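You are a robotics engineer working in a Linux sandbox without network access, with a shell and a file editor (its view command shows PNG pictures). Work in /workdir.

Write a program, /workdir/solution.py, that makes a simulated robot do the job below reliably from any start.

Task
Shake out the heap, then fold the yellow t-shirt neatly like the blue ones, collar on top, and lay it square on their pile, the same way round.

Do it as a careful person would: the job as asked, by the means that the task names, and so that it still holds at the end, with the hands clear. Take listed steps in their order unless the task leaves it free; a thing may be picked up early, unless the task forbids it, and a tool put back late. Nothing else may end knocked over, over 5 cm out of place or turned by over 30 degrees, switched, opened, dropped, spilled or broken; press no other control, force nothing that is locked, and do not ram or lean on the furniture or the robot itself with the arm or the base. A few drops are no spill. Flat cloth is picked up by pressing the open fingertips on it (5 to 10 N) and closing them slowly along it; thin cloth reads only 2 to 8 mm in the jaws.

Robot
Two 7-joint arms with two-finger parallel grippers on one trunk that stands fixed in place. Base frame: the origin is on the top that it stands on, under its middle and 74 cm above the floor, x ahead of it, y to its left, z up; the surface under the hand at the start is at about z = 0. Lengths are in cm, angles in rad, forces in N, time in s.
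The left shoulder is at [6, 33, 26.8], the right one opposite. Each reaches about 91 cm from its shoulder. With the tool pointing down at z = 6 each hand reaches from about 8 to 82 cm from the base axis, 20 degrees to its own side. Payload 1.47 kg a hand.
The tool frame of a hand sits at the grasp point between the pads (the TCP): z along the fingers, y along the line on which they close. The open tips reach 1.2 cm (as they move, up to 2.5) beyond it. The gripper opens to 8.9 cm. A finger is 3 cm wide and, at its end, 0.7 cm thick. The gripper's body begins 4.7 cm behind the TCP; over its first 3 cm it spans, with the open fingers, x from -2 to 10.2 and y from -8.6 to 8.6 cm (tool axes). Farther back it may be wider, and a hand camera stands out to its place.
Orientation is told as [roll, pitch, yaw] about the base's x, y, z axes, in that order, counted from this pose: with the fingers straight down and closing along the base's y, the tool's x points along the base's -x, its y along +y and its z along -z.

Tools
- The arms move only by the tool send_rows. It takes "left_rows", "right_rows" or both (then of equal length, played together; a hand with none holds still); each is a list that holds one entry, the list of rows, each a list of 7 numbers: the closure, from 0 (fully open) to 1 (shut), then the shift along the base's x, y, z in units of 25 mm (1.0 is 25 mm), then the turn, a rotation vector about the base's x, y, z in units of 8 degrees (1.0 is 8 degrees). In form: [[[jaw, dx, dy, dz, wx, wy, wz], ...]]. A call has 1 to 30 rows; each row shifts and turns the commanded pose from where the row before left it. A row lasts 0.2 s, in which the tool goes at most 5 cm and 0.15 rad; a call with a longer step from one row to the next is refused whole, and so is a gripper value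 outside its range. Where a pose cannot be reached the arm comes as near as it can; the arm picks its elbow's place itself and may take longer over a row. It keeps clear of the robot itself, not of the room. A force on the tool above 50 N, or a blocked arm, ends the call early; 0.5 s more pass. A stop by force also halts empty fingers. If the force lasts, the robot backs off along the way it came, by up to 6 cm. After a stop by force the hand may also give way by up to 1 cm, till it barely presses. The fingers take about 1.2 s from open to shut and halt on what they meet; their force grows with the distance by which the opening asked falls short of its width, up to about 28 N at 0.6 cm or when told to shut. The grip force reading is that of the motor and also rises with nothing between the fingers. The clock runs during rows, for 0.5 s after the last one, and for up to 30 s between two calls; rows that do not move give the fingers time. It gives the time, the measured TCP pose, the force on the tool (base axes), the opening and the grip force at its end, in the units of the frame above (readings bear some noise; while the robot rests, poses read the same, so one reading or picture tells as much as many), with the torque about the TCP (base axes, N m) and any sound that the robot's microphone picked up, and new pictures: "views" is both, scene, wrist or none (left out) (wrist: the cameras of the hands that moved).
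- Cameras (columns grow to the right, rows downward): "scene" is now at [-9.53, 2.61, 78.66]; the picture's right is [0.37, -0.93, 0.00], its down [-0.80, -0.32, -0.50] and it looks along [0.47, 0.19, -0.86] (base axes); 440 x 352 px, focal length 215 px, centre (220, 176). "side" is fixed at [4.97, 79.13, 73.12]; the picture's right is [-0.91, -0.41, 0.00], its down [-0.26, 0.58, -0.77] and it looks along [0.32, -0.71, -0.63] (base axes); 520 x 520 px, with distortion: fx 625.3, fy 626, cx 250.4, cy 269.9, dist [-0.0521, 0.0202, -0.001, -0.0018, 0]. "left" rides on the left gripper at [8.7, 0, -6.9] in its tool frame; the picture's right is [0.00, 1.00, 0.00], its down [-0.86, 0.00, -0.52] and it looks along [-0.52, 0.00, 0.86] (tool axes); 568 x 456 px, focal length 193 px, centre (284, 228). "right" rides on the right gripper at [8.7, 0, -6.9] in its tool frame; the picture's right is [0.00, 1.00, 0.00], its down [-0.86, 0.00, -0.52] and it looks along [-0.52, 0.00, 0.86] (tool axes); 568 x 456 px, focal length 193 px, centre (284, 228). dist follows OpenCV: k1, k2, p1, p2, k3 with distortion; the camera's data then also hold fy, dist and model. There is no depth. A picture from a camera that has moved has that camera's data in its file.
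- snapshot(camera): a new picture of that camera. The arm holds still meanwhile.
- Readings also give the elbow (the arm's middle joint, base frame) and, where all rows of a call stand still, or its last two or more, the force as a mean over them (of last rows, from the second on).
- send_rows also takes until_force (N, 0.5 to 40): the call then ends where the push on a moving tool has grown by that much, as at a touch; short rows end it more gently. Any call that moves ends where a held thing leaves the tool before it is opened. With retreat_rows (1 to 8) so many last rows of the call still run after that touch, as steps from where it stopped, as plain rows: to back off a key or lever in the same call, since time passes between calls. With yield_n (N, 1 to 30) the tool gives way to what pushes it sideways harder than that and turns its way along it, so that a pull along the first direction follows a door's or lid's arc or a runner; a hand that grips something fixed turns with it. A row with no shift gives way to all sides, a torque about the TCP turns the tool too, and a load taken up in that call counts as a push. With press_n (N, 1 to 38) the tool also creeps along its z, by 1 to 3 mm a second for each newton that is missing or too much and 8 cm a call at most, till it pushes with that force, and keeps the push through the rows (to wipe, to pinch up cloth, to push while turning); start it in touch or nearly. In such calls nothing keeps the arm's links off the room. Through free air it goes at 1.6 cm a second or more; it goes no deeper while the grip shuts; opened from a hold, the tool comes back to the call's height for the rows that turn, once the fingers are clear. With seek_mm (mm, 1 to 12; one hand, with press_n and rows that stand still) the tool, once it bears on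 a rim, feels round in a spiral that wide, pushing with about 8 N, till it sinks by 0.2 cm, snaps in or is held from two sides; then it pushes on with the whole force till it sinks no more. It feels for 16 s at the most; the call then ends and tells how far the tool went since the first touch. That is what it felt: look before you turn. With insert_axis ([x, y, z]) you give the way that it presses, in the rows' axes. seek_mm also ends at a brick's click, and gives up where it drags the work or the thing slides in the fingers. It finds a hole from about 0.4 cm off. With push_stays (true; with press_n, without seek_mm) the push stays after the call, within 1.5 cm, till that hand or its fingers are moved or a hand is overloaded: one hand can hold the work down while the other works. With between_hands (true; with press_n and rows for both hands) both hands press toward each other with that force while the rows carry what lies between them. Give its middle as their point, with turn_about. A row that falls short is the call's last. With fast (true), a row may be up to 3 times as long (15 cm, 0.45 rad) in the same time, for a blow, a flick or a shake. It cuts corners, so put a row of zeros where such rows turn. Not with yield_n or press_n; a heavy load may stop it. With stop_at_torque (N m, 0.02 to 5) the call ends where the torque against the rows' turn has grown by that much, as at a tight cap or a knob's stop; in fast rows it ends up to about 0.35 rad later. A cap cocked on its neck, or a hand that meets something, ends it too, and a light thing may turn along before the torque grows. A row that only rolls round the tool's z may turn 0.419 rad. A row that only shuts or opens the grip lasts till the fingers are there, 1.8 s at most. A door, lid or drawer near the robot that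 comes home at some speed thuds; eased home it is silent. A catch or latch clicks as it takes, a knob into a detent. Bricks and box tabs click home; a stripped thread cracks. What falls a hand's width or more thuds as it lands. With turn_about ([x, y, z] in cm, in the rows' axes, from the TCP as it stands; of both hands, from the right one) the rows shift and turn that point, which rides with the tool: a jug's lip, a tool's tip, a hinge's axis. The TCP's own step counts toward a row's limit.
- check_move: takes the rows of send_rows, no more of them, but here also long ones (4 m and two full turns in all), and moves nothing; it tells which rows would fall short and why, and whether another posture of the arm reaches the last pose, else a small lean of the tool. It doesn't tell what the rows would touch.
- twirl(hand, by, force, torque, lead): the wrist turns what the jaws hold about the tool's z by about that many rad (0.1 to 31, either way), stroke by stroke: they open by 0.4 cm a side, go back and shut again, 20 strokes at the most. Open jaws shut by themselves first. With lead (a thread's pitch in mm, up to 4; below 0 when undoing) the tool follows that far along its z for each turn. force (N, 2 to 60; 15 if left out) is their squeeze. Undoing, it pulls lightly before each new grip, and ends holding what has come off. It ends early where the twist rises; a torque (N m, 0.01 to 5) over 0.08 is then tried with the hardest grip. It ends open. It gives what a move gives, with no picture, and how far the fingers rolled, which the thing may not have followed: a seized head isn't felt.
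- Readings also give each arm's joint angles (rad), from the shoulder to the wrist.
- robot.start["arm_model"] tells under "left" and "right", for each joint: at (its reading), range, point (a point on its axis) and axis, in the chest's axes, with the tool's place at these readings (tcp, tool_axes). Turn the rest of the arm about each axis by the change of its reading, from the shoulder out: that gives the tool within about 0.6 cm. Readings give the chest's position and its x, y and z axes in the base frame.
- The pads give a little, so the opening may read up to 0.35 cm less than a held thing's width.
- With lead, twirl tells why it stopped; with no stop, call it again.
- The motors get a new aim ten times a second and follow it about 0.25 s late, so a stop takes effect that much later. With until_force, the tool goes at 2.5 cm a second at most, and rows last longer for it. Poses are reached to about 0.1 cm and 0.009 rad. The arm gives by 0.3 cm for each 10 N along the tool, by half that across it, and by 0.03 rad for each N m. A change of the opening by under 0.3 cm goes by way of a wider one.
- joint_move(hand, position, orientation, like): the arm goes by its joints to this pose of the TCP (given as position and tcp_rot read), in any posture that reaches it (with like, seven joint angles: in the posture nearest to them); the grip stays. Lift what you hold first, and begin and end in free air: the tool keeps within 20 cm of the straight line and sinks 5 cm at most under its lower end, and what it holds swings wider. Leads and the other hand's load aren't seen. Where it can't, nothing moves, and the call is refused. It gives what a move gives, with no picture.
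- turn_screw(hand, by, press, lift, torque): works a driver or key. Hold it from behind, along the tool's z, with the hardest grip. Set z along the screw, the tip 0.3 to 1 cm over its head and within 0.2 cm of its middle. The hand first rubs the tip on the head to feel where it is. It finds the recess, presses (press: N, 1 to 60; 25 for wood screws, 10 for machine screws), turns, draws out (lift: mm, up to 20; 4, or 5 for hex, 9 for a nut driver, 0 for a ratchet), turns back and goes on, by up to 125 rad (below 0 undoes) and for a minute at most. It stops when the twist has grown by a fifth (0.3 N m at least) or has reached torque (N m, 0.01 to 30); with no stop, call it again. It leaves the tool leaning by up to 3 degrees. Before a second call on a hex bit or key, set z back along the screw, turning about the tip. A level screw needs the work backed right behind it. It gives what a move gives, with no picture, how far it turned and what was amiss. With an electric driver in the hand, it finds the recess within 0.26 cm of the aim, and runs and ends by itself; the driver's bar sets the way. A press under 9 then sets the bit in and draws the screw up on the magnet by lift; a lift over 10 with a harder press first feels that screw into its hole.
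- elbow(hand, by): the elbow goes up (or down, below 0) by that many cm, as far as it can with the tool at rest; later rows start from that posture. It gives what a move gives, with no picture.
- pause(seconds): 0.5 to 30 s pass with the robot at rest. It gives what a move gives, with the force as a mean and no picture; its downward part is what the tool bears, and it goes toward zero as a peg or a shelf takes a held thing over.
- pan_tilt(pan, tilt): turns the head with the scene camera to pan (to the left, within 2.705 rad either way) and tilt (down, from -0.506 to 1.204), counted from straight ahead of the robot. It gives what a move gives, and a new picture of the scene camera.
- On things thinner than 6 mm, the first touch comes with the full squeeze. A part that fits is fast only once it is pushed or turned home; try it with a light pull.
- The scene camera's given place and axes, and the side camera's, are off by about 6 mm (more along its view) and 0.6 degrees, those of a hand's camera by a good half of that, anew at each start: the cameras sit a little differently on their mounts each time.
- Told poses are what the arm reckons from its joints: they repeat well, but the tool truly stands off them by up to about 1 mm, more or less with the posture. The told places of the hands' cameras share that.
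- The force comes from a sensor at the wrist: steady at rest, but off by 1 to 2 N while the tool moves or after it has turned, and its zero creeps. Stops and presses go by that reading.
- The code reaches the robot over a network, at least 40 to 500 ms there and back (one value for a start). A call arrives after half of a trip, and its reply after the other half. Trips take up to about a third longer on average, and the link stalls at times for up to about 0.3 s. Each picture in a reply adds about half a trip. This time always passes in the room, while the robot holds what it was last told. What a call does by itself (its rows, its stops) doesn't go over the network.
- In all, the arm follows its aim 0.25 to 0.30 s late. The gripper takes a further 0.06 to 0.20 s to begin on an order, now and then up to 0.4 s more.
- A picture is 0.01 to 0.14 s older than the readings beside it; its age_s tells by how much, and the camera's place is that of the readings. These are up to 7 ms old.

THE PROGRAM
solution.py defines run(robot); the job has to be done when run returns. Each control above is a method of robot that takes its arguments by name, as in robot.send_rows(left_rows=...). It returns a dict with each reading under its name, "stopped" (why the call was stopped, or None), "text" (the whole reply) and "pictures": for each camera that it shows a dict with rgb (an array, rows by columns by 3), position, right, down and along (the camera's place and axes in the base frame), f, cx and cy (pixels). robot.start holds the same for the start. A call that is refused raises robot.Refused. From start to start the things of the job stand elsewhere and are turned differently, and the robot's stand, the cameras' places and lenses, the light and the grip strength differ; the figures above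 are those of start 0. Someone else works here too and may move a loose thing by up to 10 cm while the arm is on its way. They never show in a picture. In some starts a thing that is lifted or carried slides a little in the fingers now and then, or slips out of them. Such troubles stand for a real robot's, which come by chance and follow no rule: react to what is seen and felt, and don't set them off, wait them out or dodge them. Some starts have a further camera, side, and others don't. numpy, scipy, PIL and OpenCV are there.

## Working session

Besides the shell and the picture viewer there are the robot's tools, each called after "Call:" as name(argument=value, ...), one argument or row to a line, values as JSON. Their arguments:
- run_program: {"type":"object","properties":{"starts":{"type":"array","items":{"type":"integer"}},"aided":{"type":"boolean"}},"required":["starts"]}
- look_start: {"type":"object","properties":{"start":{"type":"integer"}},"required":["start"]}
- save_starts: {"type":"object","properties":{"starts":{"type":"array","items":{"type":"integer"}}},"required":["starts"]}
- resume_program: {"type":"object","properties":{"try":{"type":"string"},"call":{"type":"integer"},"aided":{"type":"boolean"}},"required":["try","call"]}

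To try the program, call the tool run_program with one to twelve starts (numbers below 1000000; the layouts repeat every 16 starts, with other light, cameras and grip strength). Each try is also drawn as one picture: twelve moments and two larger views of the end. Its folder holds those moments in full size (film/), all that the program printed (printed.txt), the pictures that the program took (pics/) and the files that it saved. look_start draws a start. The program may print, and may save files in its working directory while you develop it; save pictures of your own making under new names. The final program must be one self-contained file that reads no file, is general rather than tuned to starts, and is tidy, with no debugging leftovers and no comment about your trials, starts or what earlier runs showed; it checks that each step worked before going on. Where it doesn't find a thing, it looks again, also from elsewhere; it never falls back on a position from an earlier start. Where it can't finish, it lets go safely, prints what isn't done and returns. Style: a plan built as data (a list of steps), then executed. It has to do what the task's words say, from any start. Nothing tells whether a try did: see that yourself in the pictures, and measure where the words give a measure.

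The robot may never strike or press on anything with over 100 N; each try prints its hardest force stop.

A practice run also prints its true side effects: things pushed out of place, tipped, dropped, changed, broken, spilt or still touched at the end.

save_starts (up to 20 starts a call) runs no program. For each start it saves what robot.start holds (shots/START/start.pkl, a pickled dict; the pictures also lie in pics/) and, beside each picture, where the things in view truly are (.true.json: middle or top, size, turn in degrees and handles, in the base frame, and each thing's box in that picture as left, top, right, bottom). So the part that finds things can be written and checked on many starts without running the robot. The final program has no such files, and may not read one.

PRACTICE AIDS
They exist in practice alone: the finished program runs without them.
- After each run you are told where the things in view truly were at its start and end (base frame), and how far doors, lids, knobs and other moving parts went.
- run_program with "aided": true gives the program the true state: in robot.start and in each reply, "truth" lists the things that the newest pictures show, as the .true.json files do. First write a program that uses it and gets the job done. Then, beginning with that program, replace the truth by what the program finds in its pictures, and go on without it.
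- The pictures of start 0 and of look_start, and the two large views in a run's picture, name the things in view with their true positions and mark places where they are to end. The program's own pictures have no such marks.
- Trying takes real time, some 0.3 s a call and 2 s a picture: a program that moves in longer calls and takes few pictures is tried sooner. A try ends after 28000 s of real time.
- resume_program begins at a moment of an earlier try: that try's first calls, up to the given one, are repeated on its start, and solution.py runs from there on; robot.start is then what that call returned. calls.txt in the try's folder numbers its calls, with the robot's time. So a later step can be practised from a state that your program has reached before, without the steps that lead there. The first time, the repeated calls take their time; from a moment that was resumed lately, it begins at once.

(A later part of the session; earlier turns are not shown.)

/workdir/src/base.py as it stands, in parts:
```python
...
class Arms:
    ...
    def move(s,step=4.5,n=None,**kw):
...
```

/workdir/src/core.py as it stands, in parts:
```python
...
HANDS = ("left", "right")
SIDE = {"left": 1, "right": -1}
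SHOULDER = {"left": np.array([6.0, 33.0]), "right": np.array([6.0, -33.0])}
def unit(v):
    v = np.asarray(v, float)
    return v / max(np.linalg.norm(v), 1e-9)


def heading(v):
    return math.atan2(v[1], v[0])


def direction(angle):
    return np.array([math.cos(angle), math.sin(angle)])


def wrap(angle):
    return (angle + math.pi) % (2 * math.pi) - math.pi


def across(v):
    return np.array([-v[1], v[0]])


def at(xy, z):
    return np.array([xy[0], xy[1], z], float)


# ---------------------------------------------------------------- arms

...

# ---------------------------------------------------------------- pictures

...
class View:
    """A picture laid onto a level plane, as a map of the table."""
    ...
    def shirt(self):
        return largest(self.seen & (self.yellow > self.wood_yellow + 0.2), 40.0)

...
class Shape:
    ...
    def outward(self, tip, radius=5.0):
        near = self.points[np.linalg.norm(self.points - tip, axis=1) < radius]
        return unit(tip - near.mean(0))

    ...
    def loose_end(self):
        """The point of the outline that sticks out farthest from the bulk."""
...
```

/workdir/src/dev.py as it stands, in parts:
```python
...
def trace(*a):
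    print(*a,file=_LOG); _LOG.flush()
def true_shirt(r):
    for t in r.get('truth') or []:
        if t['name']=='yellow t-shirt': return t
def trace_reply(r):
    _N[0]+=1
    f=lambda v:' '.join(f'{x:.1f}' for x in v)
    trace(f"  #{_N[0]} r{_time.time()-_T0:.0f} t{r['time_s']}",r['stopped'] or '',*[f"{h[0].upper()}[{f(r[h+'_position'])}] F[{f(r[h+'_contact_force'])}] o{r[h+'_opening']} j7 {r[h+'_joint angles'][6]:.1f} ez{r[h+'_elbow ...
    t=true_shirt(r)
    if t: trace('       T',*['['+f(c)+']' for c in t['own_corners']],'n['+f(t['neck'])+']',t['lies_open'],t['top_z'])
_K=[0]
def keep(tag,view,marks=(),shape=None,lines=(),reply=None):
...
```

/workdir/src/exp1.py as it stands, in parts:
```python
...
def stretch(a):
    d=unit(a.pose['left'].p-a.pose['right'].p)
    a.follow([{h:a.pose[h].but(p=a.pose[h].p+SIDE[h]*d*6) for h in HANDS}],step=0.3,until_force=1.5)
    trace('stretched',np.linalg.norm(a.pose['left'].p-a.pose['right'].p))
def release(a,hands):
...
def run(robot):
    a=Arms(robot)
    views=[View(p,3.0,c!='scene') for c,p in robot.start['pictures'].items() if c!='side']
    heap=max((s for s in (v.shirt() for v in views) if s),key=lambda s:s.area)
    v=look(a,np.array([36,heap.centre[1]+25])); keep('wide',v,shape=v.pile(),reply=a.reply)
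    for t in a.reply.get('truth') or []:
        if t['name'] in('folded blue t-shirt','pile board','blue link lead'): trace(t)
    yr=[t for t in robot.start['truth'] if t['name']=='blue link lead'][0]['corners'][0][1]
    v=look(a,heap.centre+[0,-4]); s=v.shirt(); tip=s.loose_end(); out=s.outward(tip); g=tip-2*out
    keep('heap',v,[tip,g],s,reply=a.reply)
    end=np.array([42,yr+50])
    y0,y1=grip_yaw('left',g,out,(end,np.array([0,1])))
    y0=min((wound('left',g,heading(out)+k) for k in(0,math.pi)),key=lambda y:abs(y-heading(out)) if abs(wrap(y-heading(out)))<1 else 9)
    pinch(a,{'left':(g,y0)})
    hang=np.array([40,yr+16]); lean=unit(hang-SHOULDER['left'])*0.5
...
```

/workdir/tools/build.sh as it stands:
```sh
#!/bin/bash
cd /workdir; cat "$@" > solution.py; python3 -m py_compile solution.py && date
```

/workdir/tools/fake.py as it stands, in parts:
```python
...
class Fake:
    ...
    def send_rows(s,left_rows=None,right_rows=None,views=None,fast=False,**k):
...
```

View /workdir/view/a.png

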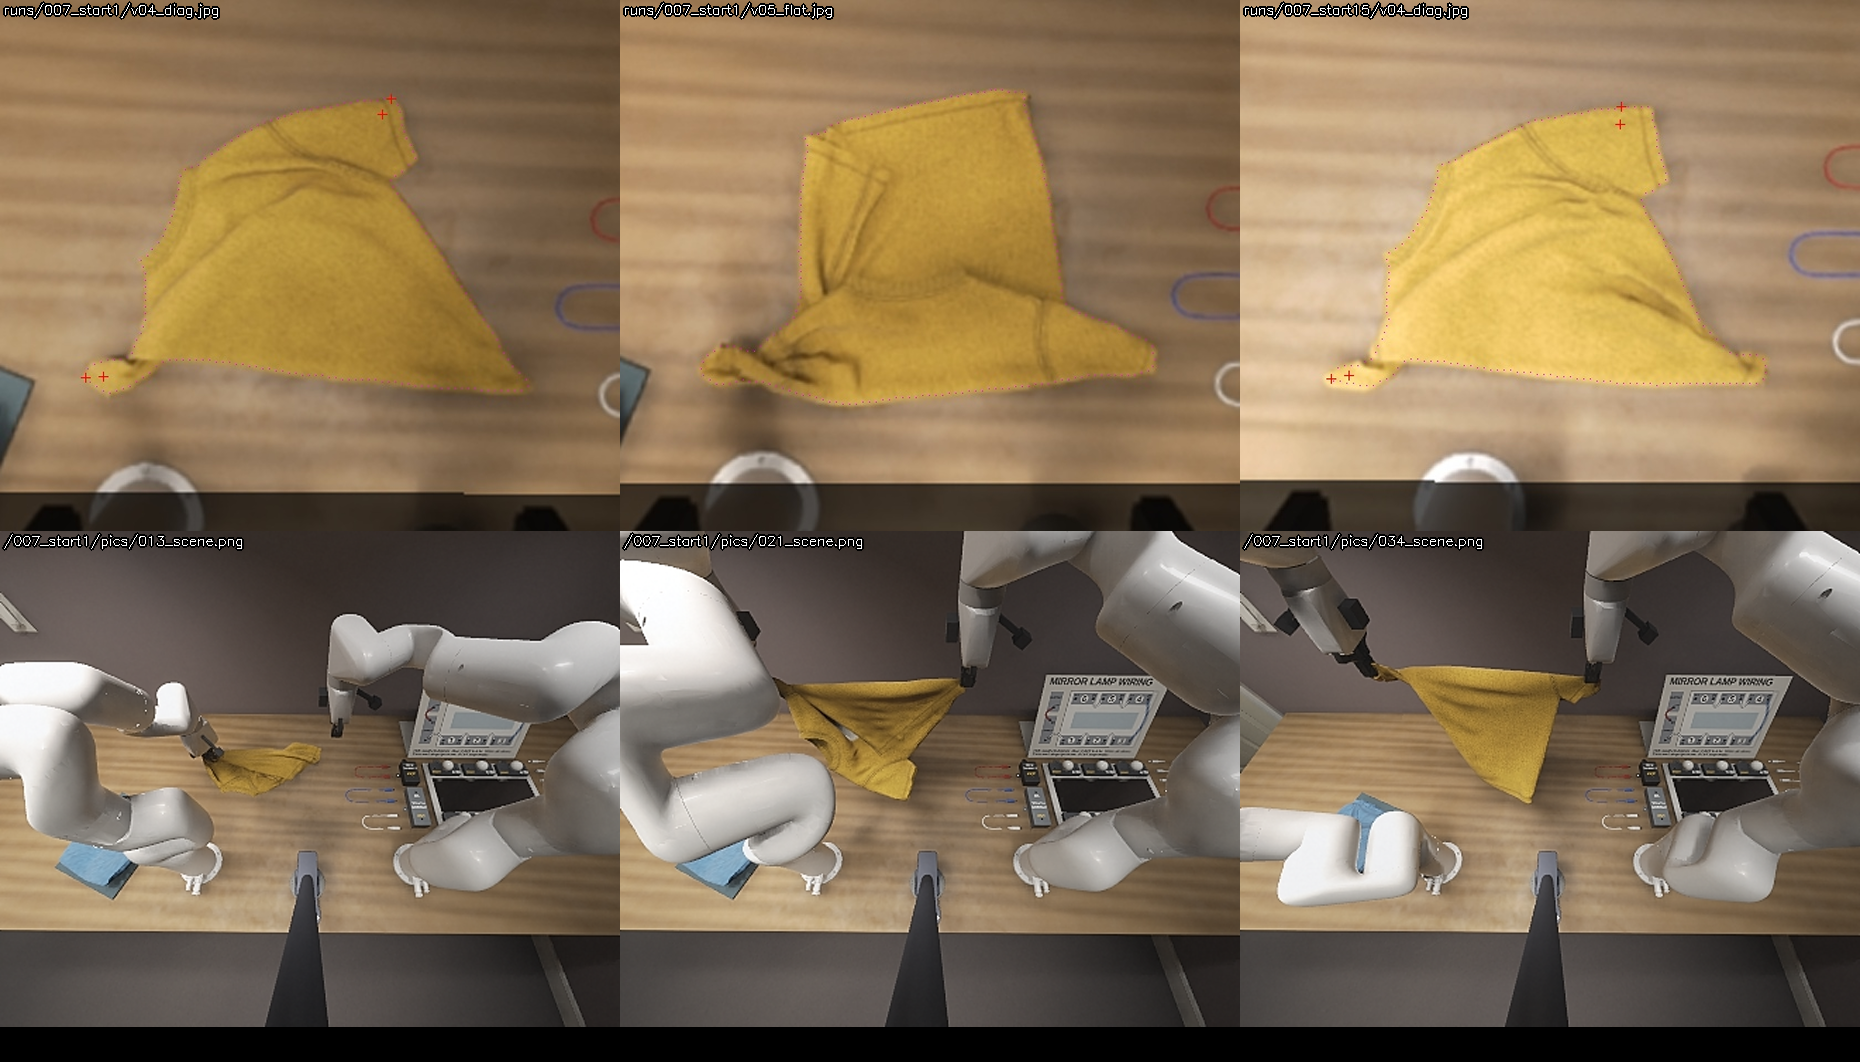

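```bash
cd /workdir; python3 - <<'E'
s=open('src/core.py').read()
a=s.index('# ---------------------------------------------------------------- arms'); b=s.index('# ---------------------------------------------------------------- pictures')
open('src/head.py','w').write(s[:a]); open('src/pics.py','w').write(s[b:])
E
cat > src/arms.py <<'E'
# ---------------------------------------------------------------- arms

SHOULDER_Z, TIP, TIP_TO_WRIST, WRIST_OFFSET = 26.8, 2.5, 27.2, 7.6
WRIST_RANGE = (15.0, 62.0)
LEANS = np.array(sorted(np.arange(-0.6, 1.3, 0.01), key=abs))


class Setback(Exception):
    """A step did not work; the hands let go and the job is taken up again from a fresh look."""


def bearing(hand, xy):
    return heading(np.asarray(xy[:2]) - SHOULDER[hand])


def needed_lean(hand, p):
    """The least lean of the fingers, away from the shoulder, with which their tips reach p; None if none does."""
    out = np.linalg.norm(p[:2] - SHOULDER[hand]) - TIP_TO_WRIST * np.sin(LEANS) - WRIST_OFFSET * np.cos(LEANS)
    up = p[2] - SHOULDER_Z + TIP_TO_WRIST * np.cos(LEANS) - WRIST_OFFSET * np.sin(LEANS)
    span = np.hypot(out, up)
    fits = (span < WRIST_RANGE[1]) & (span > WRIST_RANGE[0]) & (out > 11.0)
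    return float(LEANS[np.argmax(fits)]) if fits.any() else None


class Pose:
    """Where the shut fingertips are, the heading of the hand's camera side, the closure, and a nod toward that side."""

    def __init__(self, p, yaw, jaw, nod=0.0):
        self.p, self.yaw, self.jaw, self.nod = np.array(p, float), yaw, jaw, nod

    def but(self, **changes):
        return Pose(**{**vars(self), **changes})

    def toward(self, other, s):
        return Pose(*(a + s * (b - a) for a, b in zip(vars(self).values(), vars(other).values())))

    def tool(self, hand):
        """The TCP's place and turn, leaning as far as the reach asks."""
        lean = needed_lean(hand, self.p)
        if lean is None:
            raise Setback(f"the {hand} hand cannot reach {self.p.round()}")
        tilt = lean * direction(bearing(hand, self.p)) + self.nod * direction(self.yaw)
        turn = Rotation.from_rotvec([tilt[1], -tilt[0], 0.0]) * Rotation.from_rotvec([0.0, 0.0, self.yaw - math.pi])
        return self.p + turn.apply([0.0, 0.0, TIP]), turn


def wound(hand, xy, yaw):
    """The same heading, counted so that the wrist is within its range there."""
    return bearing(hand, xy) + wrap(yaw - bearing(hand, xy))


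class Arms:
    """Keeps the commanded poses and turns waypoints into rows."""

    def __init__(self, robot):
        self.robot, self.reply = robot, robot.start
        self.pose, self.aim = {}, {}
        for hand in HANDS:
            self.adopt(hand, 1.0 if self.opening(hand) < 1.5 else max(1 - self.opening(hand) / 8.9, 0.0))

    def opening(self, hand):
        return self.reply[hand + "_opening"]

    def force(self, hand):
        return np.array(self.reply[hand + "_contact_force"], float)

    def measured(self, hand):
        return np.array(self.reply[hand + "_position"], float), Rotation.from_euler("xyz", self.reply[hand + "_tcp_rot"])

    def adopt(self, hand, jaw):
        """Takes the measured pose as the commanded one."""
        place, turn = self.aim[hand] = self.measured(hand)
        fingers = turn.apply([0.0, 0.0, -1.0])
        tilt = unit(fingers[:2]) * math.atan2(np.linalg.norm(fingers[:2]), -fingers[2])
        yaw = (Rotation.from_rotvec([-tilt[1], tilt[0], 0.0]) * turn).as_rotvec()[2] + math.pi
        near = bearing(hand, place) + SIDE[hand] * self.reply[hand + "_joint angles"][6]
        self.pose[hand] = Pose(place + TIP * fingers, near + wrap(yaw - near), jaw)

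    def rows(self, path, hands, step, turn_step):
        """Cuts a path into rows: a list of {hand: (row, pose, aim)}."""
        poses, aims, rows = dict(self.pose), dict(self.aim), []
        for point in path:
            goal = {h: point.get(h, poses[h]) for h in hands}
            count = point.get("rows", 1)
            while True:
                part, last, excess = [], aims, 0.0
                for i in range(1, count + 1):
                    now = {h: poses[h].toward(goal[h], i / count) for h in hands}
                    tools = {h: now[h].tool(h) for h in hands}
                    if point.get("rows") is None or count > point["rows"] or True:
                        tools = {h: self.blend(h, poses[h], aims[h], tools[h], 1 - i / count) for h in hands}
                    entry = {}
                    for h in hands:
                        shift, turn = tools[h][0] - last[h][0], (tools[h][1] * last[h][1].inv()).as_rotvec()
                        excess = max(excess, np.linalg.norm(shift) / point.get("step", step),
                                     np.linalg.norm(turn) / turn_step)
                        row = [float(x) for x in (now[h].jaw, *(shift / 2.5), *(turn / math.radians(8)))]
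                        entry[h] = (row, now[h], tools[h])
                    part.append(entry)
                    last = tools
                if excess <= 1.0:
                    break
                count = max(count + 1, int(count * min(excess, 8.0) * 0.9))
            rows += part
            poses, aims = {**poses, **goal}, {**aims, **last}
        return rows

    @staticmethod
    def blend(hand, start, aim, tool, share):
        """Adds a share of the difference between the start's aim and its pose, so that it fades along a move."""
        place, turn = start.tool(hand)
        rest = (aim[1] * turn.inv()).as_rotvec()
        return tool[0] + share * (aim[0] - place), Rotation.from_rotvec(share * rest) * tool[1]

    def follow(self, path, step=4.8, touching=False, views=None, **options):
        """Goes through waypoints, each {hand: Pose} with an optional "rows" or "step"."""
        hands = [h for h in HANDS if any(h in point for point in path)]
        rows = self.rows(path, hands, step, 0.44 if options.get("fast") else 0.147)
        for first in range(0, len(rows), 30):
            part = rows[first:first + 30]
            shown = {"views": views} if views and first + 30 >= len(rows) else {}
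            self.reply = self.robot.send_rows(**{h + "_rows": [[entry[h][0] for entry in part]] for h in hands},
                                              **options, **shown)
            trace_reply(self.reply)
            short = []
            for h in hands:
                _, self.pose[h], self.aim[h] = part[-1][h]
                place, turn = self.measured(h)
                miss = np.linalg.norm(place - self.aim[h][0]), (turn * self.aim[h][1].inv()).magnitude()
                if self.reply["stopped"] or miss[0] > (1.8 if touching else 0.7) or miss[1] > 0.08:
                    trace("off", h, np.round(miss, 2), self.pose[h].p.round(1), [l for l in self.reply["text"].split("\n") if ": [" not in l and not l.startswith(("left_", "right_", "time"))])
                    self.adopt(h, self.pose[h].jaw)
                    short += [h] if miss[0] > 2.5 or miss[1] > 0.25 else []
            if self.reply["stopped"] and "until_force" in options:
                return False
            if self.reply["stopped"] or short:
                raise Setback(self.reply["stopped"] or f"the {short[0]} arm fell short")
        return True

    def shifted(self, hands, by=(0, 0, 0), **changes):
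        return {h: self.pose[h].but(p=self.pose[h].p + by, **changes) for h in hands}

    def raised(self, hands, z):
        return {h: self.pose[h].but(p=at(self.pose[h].p, max(z, self.pose[h].p[2]))) for h in hands}


E
sed -i 's/                    if point.get("rows") is None or count > point\["rows"\] or True:\n//' src/arms.py
cat > src/exp2.py <<'E'
PINCH_JAW=0.5
def look(a,centre):
    p=at(centre+[-8,0],42)
    if np.linalg.norm(p[:2]-SHOULDER['left'])<24: p[0]=6+math.sqrt(24**2-(p[1]-33)**2)
    q=at([30,min(centre[1]-40,-15)],38)
    a.follow([a.raised(HANDS,9),{'left':Pose(p,wound('left',p,0.0),0.0,0.2),'right':Pose(q,-1.2,0.0)}],views='wrist')
    return View(a.reply['pictures']['left'])
def grip_yaw(hand,xy,yaw,turn,later,outward_cost=0.0):
    lean=needed_lean(hand,at(xy,0))
    if lean is None: raise Setback('reach')
    if abs(lean)>0.08:
        b=bearing(hand,xy); off=wrap(2*(yaw-b))/2; lim=0.08/abs(lean)
        yaw=yaw-off+float(np.clip(off,-lim,lim))
    best=None
    for flip in (0,math.pi):
        y0=wound(hand,xy,yaw+flip); y1=y0+turn
        m=max(abs(y0-bearing(hand,xy)),abs(y1-bearing(hand,later)))
        m=max(m-2.4,0)*10+(1 if flip else 0)
        if lean<-0.02 and abs(y0-bearing(hand,xy))>1.8: m+=20
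        if best is None or m<best[0]: best=(m,y0)
    return best[1]
def pinch(a,grips,over=9,jaw=PINCH_JAW):
    a.follow([{h:Pose(at(xy,over),yaw,jaw) for h,(xy,yaw) in grips.items()},
              {h:Pose(at(xy,3.0),yaw,jaw) for h,(xy,yaw) in grips.items()}])
    z={h:1.3*abs(math.sin(needed_lean(h,at(xy,0))))-0.4 for h,(xy,yaw) in grips.items()}
    a.follow([{**{h:a.pose[h].but(p=at(a.pose[h].p,z[h])) for h in grips},'rows':3}],touching=True)
    a.follow([{**a.shifted(grips,[0,0,0.25],jaw=1.0),'rows':5},{**a.shifted(grips,[0,0,0.35],jaw=1.0),'rows':3}],touching=True)
def shake(a,hands,by,n=2,**kw):
    here=a.shifted(hands); there=a.shifted(hands,np.array(by))
    a.follow([there,there,here,here]*n,step=14.5,fast=True,**kw)
class Bar:
    """two hands as the ends of a level bar"""
    def __init__(s,a):
        s.a=a; l,r=a.pose['left'],a.pose['right']
        s.mid=(l.p+r.p)/2; s.head=heading(l.p-r.p); s.width=np.linalg.norm((l.p-r.p)[:2])
        s.rel={h:a.pose[h].yaw-s.head for h in HANDS}
    def poses(s,mid,head,width):
        return {h:Pose(np.array(mid)+SIDE[h]*width/2*at(direction(head),0),head+s.rel[h],1.0) for h in HANDS}
    def to(s,mid=None,head=None,width=None):
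        mid=s.mid if mid is None else np.array(mid,float); head=s.head if head is None else s.head+wrap(head-s.head); width=width or s.width
        n=max(1,math.ceil(abs(head-s.head)/0.44))
        path=[s.poses(s.mid+(mid-s.mid)*i/n,s.head+(head-s.head)*i/n,s.width+(width-s.width)*i/n) for i in range(1,n+1)]
        s.mid,s.head,s.width=mid,head,width
        return path
def stretch(a,most,ease=0.6):
    b=Bar(a); a.follow(b.to(width=b.width+most),step=0.4,until_force=1.5)
    b=Bar(a); trace('stretched',b.width); b.width-=ease; return b
def release(a,hands):
    a.follow([{h:a.pose[h].but(jaw=PINCH_JAW) for h in hands}],touching=True)
def lay(a,b,end,way,length,drag=3):
    """the bar ends at `end`, having moved along `way`"""
    start=end-way*(length+drag)
    path=b.to(at(start,length+4))+b.to(at(start+way*6,length-3))+b.to(at(end-way*3,4))+b.to(at(end,1.2))
    a.follow(path,step=4)
    release(a,HANDS)
def two_pinch(a,pts,yaws,head,mid):
    h0=heading(pts['left']-pts['right']); turn=wrap(head-h0); W=np.linalg.norm(pts['left']-pts['right'])
    pinch(a,{h:(pts[h],grip_yaw(h,pts[h],yaws[h],turn,mid+SIDE[h]*W/2*direction(head))) for h in HANDS})
def run(robot):
    a=Arms(robot)
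    T=robot.start['truth']; yr=[t for t in T if t['name']=='blue link lead'][0]; far=68.4+yr['centre'][0]-29.8; yr=yr['corners'][0][1]
    var=int(round(true_shirt(robot.start)['centre'][0]*10))
    d={297:7,312:5,292:7,334:9,301:11,280:13,252:9,250:9,313:7,258:7,263:11,367:5,298:13,306:9,354:7,325:11}[var]; trace('variant',d)
    c=max(yr+19,0)
    views=[View(p,3.0,k!='scene') for k,p in robot.start['pictures'].items() if k!='side']
    heap=max((s for s in (v.shirt() for v in views) if s),key=lambda s:s.area)
    v=look(a,heap.centre+[0,-4]); s=v.shirt(); tip=s.loose_end(); out=s.outward(tip); g=tip-2*out
    keep('heap',v,[tip,g],s,reply=a.reply)
    ys=max(yr+4,-10)
    A=np.array([44,min(ys+28,38)])
    a.follow([{'left':Pose(at(A+[-6,36],30),1.3,0.0)}])
    y0=grip_yaw('right',g,heading(out),0,A)
    pinch(a,{'right':(g,y0)})
    back=unit(np.array([28,A[1]-34])-A); y1=y0+wrap(heading(back)-heading(out))
    a.follow([a.shifted(['right'],[0,0,10]),{'right':Pose(at(A,60),y1,1.0)}])
    shake(a,['right'],[0,0,-8])
    p=at(A-back*4,30)
    a.follow([{'right':Pose(at(A-back*2,55),y1,1.0)},{'right':Pose(at(A+back*5,48),y1,1.0)},{'right':Pose(at(A+back*36,20),y1,1.0)}],step=4)
    a.follow([{'left':Pose(p,wound('left',p,heading(-back)),PINCH_JAW)}],views='wrist')
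    v=View(a.reply['pictures']['left']); s=v.shirt(); tip=s.outline[np.argmin(s.outline@back)]; out=s.outward(tip); g=tip-2*out
    keep('line',v,[tip,g],s,reply=a.reply)
    head=math.radians(75); end=np.array([25,ys])+26*direction(head); mid=end+[10,0]
    yl=grip_yaw('left',g,heading(-back)+0.5*wrap(heading(out)-heading(-back)),wrap(head-heading(-back)),mid+26*direction(head))
    pinch(a,{'left':(g,yl)})
    a.follow([a.shifted(['left'],[0,0,20])],touching=True)
    b=Bar(a); a.follow(b.to(at(mid,40),head,48))
    b=stretch(a,12)
    shake(a,HANDS,[10,0,3],views='both')
    lay(a,b,end,across(direction(head)),32)
    v=look(a,np.array([41,ys+22])); s=v.shirt(); t=true_shirt(a.reply)
    i=int(np.argmin(np.linalg.norm(s.outline-t['neck'][:2],axis=1))); n=len(s.outline)
    sh=[]
    for sg in(1,-1):
        j=i
        while np.linalg.norm(s.outline[j%n]-s.outline[i])<5.8+d*0.95: j+=sg
        e=s.outline[j%n]; o=s.outward(e,4); sh.append((e-1.5*o,o))
    S1=np.array(t['own_corners'][2][:2]); sh.sort(key=lambda q:np.linalg.norm(q[0]-S1))
    pts={'left':sh[0][0],'right':sh[1][0]}; h0=heading(pts['left']-pts['right'])
    keep('diag',v,list(pts.values()),s,reply=a.reply)
    mid=np.array([36,c])
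    two_pinch(a,pts,{'left':h0,'right':h0+math.pi},math.pi/2,mid)
    b=Bar(a); a.follow(b.to(at(b.mid+0.5*at(s.centre-b.mid[:2],0),30),width=b.width-1)+b.to(at(mid,50),math.pi/2))
    b=stretch(a,6)
    shake(a,HANDS,[9,0,0],views='both')
    lay(a,b,np.array([far-7,c]),np.array([1,0]),43,drag=1)
    v=look(a,np.array([42,c])); s=v.shirt(); keep('flat',v,[],s,reply=a.reply); trace('area',s.area)
    # hem hold
    cs={h:s.outline[np.argmax(s.outline@[-1,SIDE[h]*0.6])] for h in HANDS}
    pts={h:cs[h]-2*s.outward(cs[h]) for h in HANDS}; h0=heading(pts['left']-pts['right'])
    two_pinch(a,pts,{'left':h0,'right':h0+math.pi},math.pi/2,mid)
    b=Bar(a); a.follow(b.to(at([40,c],30),width=b.width-1)+b.to(at([44,c],50),math.pi/2))
    b=stretch(a,6)
    shake(a,HANDS,[-9,0,0],views='both')
    lay(a,b,np.array([far-49,c]),np.array([-1,0]),44,drag=1)
    v=look(a,np.array([42,c])); s=v.shirt(); keep('hem',v,list(pts.values()),s,reply=a.reply); trace('area',s.area)
_run=run
def run(robot):
    try: _run(robot)
    except Exception as e:
        import traceback; trace('FAIL',repr(e),traceback.format_exc()[-500:])
E
tools/build.sh src/head.py src/arms.py src/pics.py src/dev.py src/exp2.py; for i in 1 8 11; do python3 tools/fake.py $i; grep -A9 FAIL /tmp/fake/log.txt | head -1;  grep '#' /tmp/fake/log.txt | tail -1 | cut -c1-100; done; cut -c1-130 /tmp/fake/log.txt | tail -12
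```

```text
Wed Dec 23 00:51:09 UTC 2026
FAIL TypeError("'NoneType' object is not subscriptable") Traceback (most recent call last):
  #20 r0 t59.2  L[32.5 12.0 44.5] F[0.0 0.0 0.0] o8.9 j7 -2.5 ez55 R[30.0 -28.0 40.5] F[0.0 0.0 0.0]
FAIL Setback('the right hand cannot reach [44. 38. 60.]') ^^^^^^^^^^^^^^^^^^^^^^^^^^^^^^^^^^^^^^^^^^^^^^^^^^^^^^^^^^^^^^^^^
  #6 r0 t18.2  L[38.0 74.0 32.5] F[0.0 0.0 0.0] o8.9 j7 2.6 ez56 R[22.3 25.0 2.5] F[0.0 0.0 0.0] o0.
FAIL TypeError("'NoneType' object is not subscriptable") Traceback (most recent call last):
  #19 r0 t60.8  L[32.5 12.0 44.5] F[0.0 0.0 0.0] o8.9 j7 -2.4 ez54 R[30.0 -28.0 40.5] F[0.0 0.0 0.0]
  #17 r0 t54.6  L[39.4 43.8 3.7] F[0.0 0.0 0.0] o0.4 j7 -2.4 ez54 R[24.0 -13.6 3.7] F[0.0 0.0 0.0] o0.4 j7 2.4 ez56
  #18 r0 t55.6  L[39.4 43.8 3.7] F[0.0 0.0 0.0] o4.45 j7 -2.4 ez54 R[24.0 -13.6 3.7] F[0.0 0.0 0.0] o4.45 j7 2.4 ez56
  #19 r0 t60.8  L[32.5 12.0 44.5] F[0.0 0.0 0.0] o8.9 j7 -2.4 ez54 R[30.0 -28.0 40.5] F[0.0 0.0 0.0] o8.9 j7 2.4 ez56
FAIL TypeError("'NoneType' object is not subscriptable") Traceback (most recent call last):
  File "/workdir/solution.py", line 421, in run
    try: _run(robot)
         ~~~~^^^^^^^
  File "/workdir/solution.py", line 394, in run
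    i=int(np.argmin(np.linalg.norm(s.outline-t['neck'][:2],axis=1))); n=len(s.outline)
                                             ~^^^^^^^^
TypeError: 'NoneType' object is not subscriptable
```

```bash
cd /workdir && ls -la . src tools runs && cat src/head.py src/arms.py
```

```text
.:
total 60
drwxr-xr-x 10 agent agent  4096 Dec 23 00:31 .
drwxr-xr-x 22 root  root   4096 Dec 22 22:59 ..
drwxr-xr-x  2 agent agent  4096 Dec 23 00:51 __pycache__
drwxr-xr-x  2 agent agent  4096 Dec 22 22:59 pics
drwxr-xr-x 22 agent agent  4096 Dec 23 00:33 runs
drwxr-xr-x 18 agent agent  4096 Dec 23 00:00 shots
-rw-r--r--  1 agent agent 20375 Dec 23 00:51 solution.py
drwxr-xr-x  2 agent agent  4096 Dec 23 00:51 src
drwxr-xr-x  3 agent agent  4096 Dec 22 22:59 start0
drwxr-xr-x  2 agent agent  4096 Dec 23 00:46 tools
drwxr-xr-x  2 agent agent  4096 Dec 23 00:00 view

runs:
total 88
drwxr-xr-x 22 agent agent 4096 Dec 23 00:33 .
drwxr-xr-x 10 agent agent 4096 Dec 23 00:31 ..
drwxr-xr-x  3 agent agent 4096 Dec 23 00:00 002_start1
drwxr-xr-x  4 agent agent 4096 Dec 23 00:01 003_start1
drwxr-xr-x  4 agent agent 4096 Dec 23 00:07 004_start1
drwxr-xr-x  4 agent agent 4096 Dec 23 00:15 005_start1
drwxr-xr-x  4 agent agent 4096 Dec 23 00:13 005_start2
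drwxr-xr-x  4 agent agent 4096 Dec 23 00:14 005_start3
drwxr-xr-x  4 agent agent 4096 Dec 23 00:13 005_start4
drwxr-xr-x  4 agent agent 4096 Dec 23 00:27 006_start3
drwxr-xr-x  4 agent agent 4096 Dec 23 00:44 007_start0
drwxr-xr-x  4 agent agent 4096 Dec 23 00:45 007_start1
drwxr-xr-x  4 agent agent 4096 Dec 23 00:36 007_start11
drwxr-xr-x  4 agent agent 4096 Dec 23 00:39 007_start12
drwxr-xr-x  4 agent agent 4096 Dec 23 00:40 007_start13
drwxr-xr-x  4 agent agent 4096 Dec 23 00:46 007_start15
drwxr-xr-x  4 agent agent 4096 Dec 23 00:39 007_start2
drwxr-xr-x  4 agent agent 4096 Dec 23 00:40 007_start3
drwxr-xr-x  4 agent agent 4096 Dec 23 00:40 007_start5
drwxr-xr-x  4 agent agent 4096 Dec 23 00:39 007_start7
drwxr-xr-x  4 agent agent 4096 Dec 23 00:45 007_start8
drwxr-xr-x  4 agent agent 4096 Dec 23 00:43 007_start9

src:
total 60
drwxr-xr-x  2 agent agent 4096 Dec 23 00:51 .
drwxr-xr-x 10 agent agent 4096 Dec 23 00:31 ..
-rw-r--r--  1 agent agent 7197 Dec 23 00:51 arms.py
-rw-r--r--  1 agent agent 2525 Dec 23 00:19 base.py
-rw-r--r--  1 agent agent 9406 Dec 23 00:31 core.py
-rw-r--r--  1 agent agent 1582 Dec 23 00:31 dev.py
-rw-r--r--  1 agent agent 4835 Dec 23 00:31 exp1.py
-rw-r--r--  1 agent agent 6928 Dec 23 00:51 exp2.py
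-rw-r--r--  1 agent agent  660 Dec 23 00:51 head.py
-rw-r--r--  1 agent agent 4008 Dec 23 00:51 pics.py

tools:
total 32
drwxr-xr-x  2 agent agent 4096 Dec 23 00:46 .
drwxr-xr-x 10 agent agent 4096 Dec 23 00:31 ..
-rwxr-xr-x  1 agent agent   91 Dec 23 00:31 build.sh
-rw-r--r--  1 agent agent 1579 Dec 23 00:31 fake.py
-rw-r--r--  1 agent agent  903 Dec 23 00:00 mont.py
-rw-r--r--  1 agent agent 1274 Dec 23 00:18 ortho.py
-rw-r--r--  1 agent agent  651 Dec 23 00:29 seg0.py
-rw-r--r--  1 agent agent  731 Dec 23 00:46 sheet.py
import math

import cv2
import numpy as np
from scipy import ndimage
from scipy.spatial.transform import Rotation

HANDS = ("left", "right")
SIDE = {"left": 1, "right": -1}
SHOULDER = {"left": np.array([6.0, 33.0]), "right": np.array([6.0, -33.0])}


def unit(v):
    v = np.asarray(v, float)
    return v / max(np.linalg.norm(v), 1e-9)


def heading(v):
    return math.atan2(v[1], v[0])


def direction(angle):
    return np.array([math.cos(angle), math.sin(angle)])


def wrap(angle):
    return (angle + math.pi) % (2 * math.pi) - math.pi


def across(v):
    return np.array([-v[1], v[0]])


def at(xy, z):
    return np.array([xy[0], xy[1], z], float)


# ---------------------------------------------------------------- arms

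SHOULDER_Z, TIP, TIP_TO_WRIST, WRIST_OFFSET = 26.8, 2.5, 27.2, 7.6
WRIST_RANGE = (15.0, 62.0)
LEANS = np.array(sorted(np.arange(-0.6, 1.3, 0.01), key=abs))


class Setback(Exception):
    """A step did not work; the hands let go and the job is taken up again from a fresh look."""


def bearing(hand, xy):
    return heading(np.asarray(xy[:2]) - SHOULDER[hand])


def needed_lean(hand, p):
    """The least lean of the fingers, away from the shoulder, with which their tips reach p; None if none does."""
    out = np.linalg.norm(p[:2] - SHOULDER[hand]) - TIP_TO_WRIST * np.sin(LEANS) - WRIST_OFFSET * np.cos(LEANS)
    up = p[2] - SHOULDER_Z + TIP_TO_WRIST * np.cos(LEANS) - WRIST_OFFSET * np.sin(LEANS)
    span = np.hypot(out, up)
    fits = (span < WRIST_RANGE[1]) & (span > WRIST_RANGE[0]) & (out > 11.0)
    return float(LEANS[np.argmax(fits)]) if fits.any() else None


class Pose:
    """Where the shut fingertips are, the heading of the hand's camera side, the closure, and a nod toward that side."""

    def __init__(self, p, yaw, jaw, nod=0.0):
        self.p, self.yaw, self.jaw, self.nod = np.array(p, float), yaw, jaw, nod

    def but(self, **changes):
        return Pose(**{**vars(self), **changes})

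    def toward(self, other, s):
        return Pose(*(a + s * (b - a) for a, b in zip(vars(self).values(), vars(other).values())))

    def tool(self, hand):
        """The TCP's place and turn, leaning as far as the reach asks."""
        lean = needed_lean(hand, self.p)
        if lean is None:
            raise Setback(f"the {hand} hand cannot reach {self.p.round()}")
        tilt = lean * direction(bearing(hand, self.p)) + self.nod * direction(self.yaw)
        turn = Rotation.from_rotvec([tilt[1], -tilt[0], 0.0]) * Rotation.from_rotvec([0.0, 0.0, self.yaw - math.pi])
        return self.p + turn.apply([0.0, 0.0, TIP]), turn


def wound(hand, xy, yaw):
    """The same heading, counted so that the wrist is within its range there."""
    return bearing(hand, xy) + wrap(yaw - bearing(hand, xy))


class Arms:
    """Keeps the commanded poses and turns waypoints into rows."""

    def __init__(self, robot):
        self.robot, self.reply = robot, robot.start
        self.pose, self.aim = {}, {}
        for hand in HANDS:
            self.adopt(hand, 1.0 if self.opening(hand) < 1.5 else max(1 - self.opening(hand) / 8.9, 0.0))

    def opening(self, hand):
        return self.reply[hand + "_opening"]

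    def force(self, hand):
        return np.array(self.reply[hand + "_contact_force"], float)

    def measured(self, hand):
        return np.array(self.reply[hand + "_position"], float), Rotation.from_euler("xyz", self.reply[hand + "_tcp_rot"])

    def adopt(self, hand, jaw):
        """Takes the measured pose as the commanded one."""
        place, turn = self.aim[hand] = self.measured(hand)
        fingers = turn.apply([0.0, 0.0, -1.0])
        tilt = unit(fingers[:2]) * math.atan2(np.linalg.norm(fingers[:2]), -fingers[2])
        yaw = (Rotation.from_rotvec([-tilt[1], tilt[0], 0.0]) * turn).as_rotvec()[2] + math.pi
        near = bearing(hand, place) + SIDE[hand] * self.reply[hand + "_joint angles"][6]
        self.pose[hand] = Pose(place + TIP * fingers, near + wrap(yaw - near), jaw)

    def rows(self, path, hands, step, turn_step):
        """Cuts a path into rows: a list of {hand: (row, pose, aim)}."""
        poses, aims, rows = dict(self.pose), dict(self.aim), []
        for point in path:
            goal = {h: point.get(h, poses[h]) for h in hands}
            count = point.get("rows", 1)
            while True:
                part, last, excess = [], aims, 0.0
                for i in range(1, count + 1):
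                    now = {h: poses[h].toward(goal[h], i / count) for h in hands}
                    tools = {h: now[h].tool(h) for h in hands}
                    if point.get("rows") is None or count > point["rows"] or True:
                        tools = {h: self.blend(h, poses[h], aims[h], tools[h], 1 - i / count) for h in hands}
                    entry = {}
                    for h in hands:
                        shift, turn = tools[h][0] - last[h][0], (tools[h][1] * last[h][1].inv()).as_rotvec()
                        excess = max(excess, np.linalg.norm(shift) / point.get("step", step),
                                     np.linalg.norm(turn) / turn_step)
                        row = [float(x) for x in (now[h].jaw, *(shift / 2.5), *(turn / math.radians(8)))]
                        entry[h] = (row, now[h], tools[h])
                    part.append(entry)
                    last = tools
                if excess <= 1.0:
                    break
                count = max(count + 1, int(count * min(excess, 8.0) * 0.9))
            rows += part
            poses, aims = {**poses, **goal}, {**aims, **last}
        return rows

    @staticmethod
    def blend(hand, start, aim, tool, share):
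        """Adds a share of the difference between the start's aim and its pose, so that it fades along a move."""
        place, turn = start.tool(hand)
        rest = (aim[1] * turn.inv()).as_rotvec()
        return tool[0] + share * (aim[0] - place), Rotation.from_rotvec(share * rest) * tool[1]

    def follow(self, path, step=4.8, touching=False, views=None, **options):
        """Goes through waypoints, each {hand: Pose} with an optional "rows" or "step"."""
        hands = [h for h in HANDS if any(h in point for point in path)]
        rows = self.rows(path, hands, step, 0.44 if options.get("fast") else 0.147)
        for first in range(0, len(rows), 30):
            part = rows[first:first + 30]
            shown = {"views": views} if views and first + 30 >= len(rows) else {}
            self.reply = self.robot.send_rows(**{h + "_rows": [[entry[h][0] for entry in part]] for h in hands},
                                              **options, **shown)
            trace_reply(self.reply)
            short = []
            for h in hands:
                _, self.pose[h], self.aim[h] = part[-1][h]
                place, turn = self.measured(h)
                miss = np.linalg.norm(place - self.aim[h][0]), (turn * self.aim[h][1].inv()).magnitude()
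                if self.reply["stopped"] or miss[0] > (1.8 if touching else 0.7) or miss[1] > 0.08:
                    trace("off", h, np.round(miss, 2), self.pose[h].p.round(1), [l for l in self.reply["text"].split("\n") if ": [" not in l and not l.startswith(("left_", "right_", "time"))])
                    self.adopt(h, self.pose[h].jaw)
                    short += [h] if miss[0] > 2.5 or miss[1] > 0.25 else []
            if self.reply["stopped"] and "until_force" in options:
                return False
            if self.reply["stopped"] or short:
                raise Setback(self.reply["stopped"] or f"the {short[0]} arm fell short")
        return True

    def shifted(self, hands, by=(0, 0, 0), **changes):
        return {h: self.pose[h].but(p=self.pose[h].p + by, **changes) for h in hands}

    def raised(self, hands, z):
        return {h: self.pose[h].but(p=at(self.pose[h].p, max(z, self.pose[h].p[2]))) for h in hands}
```

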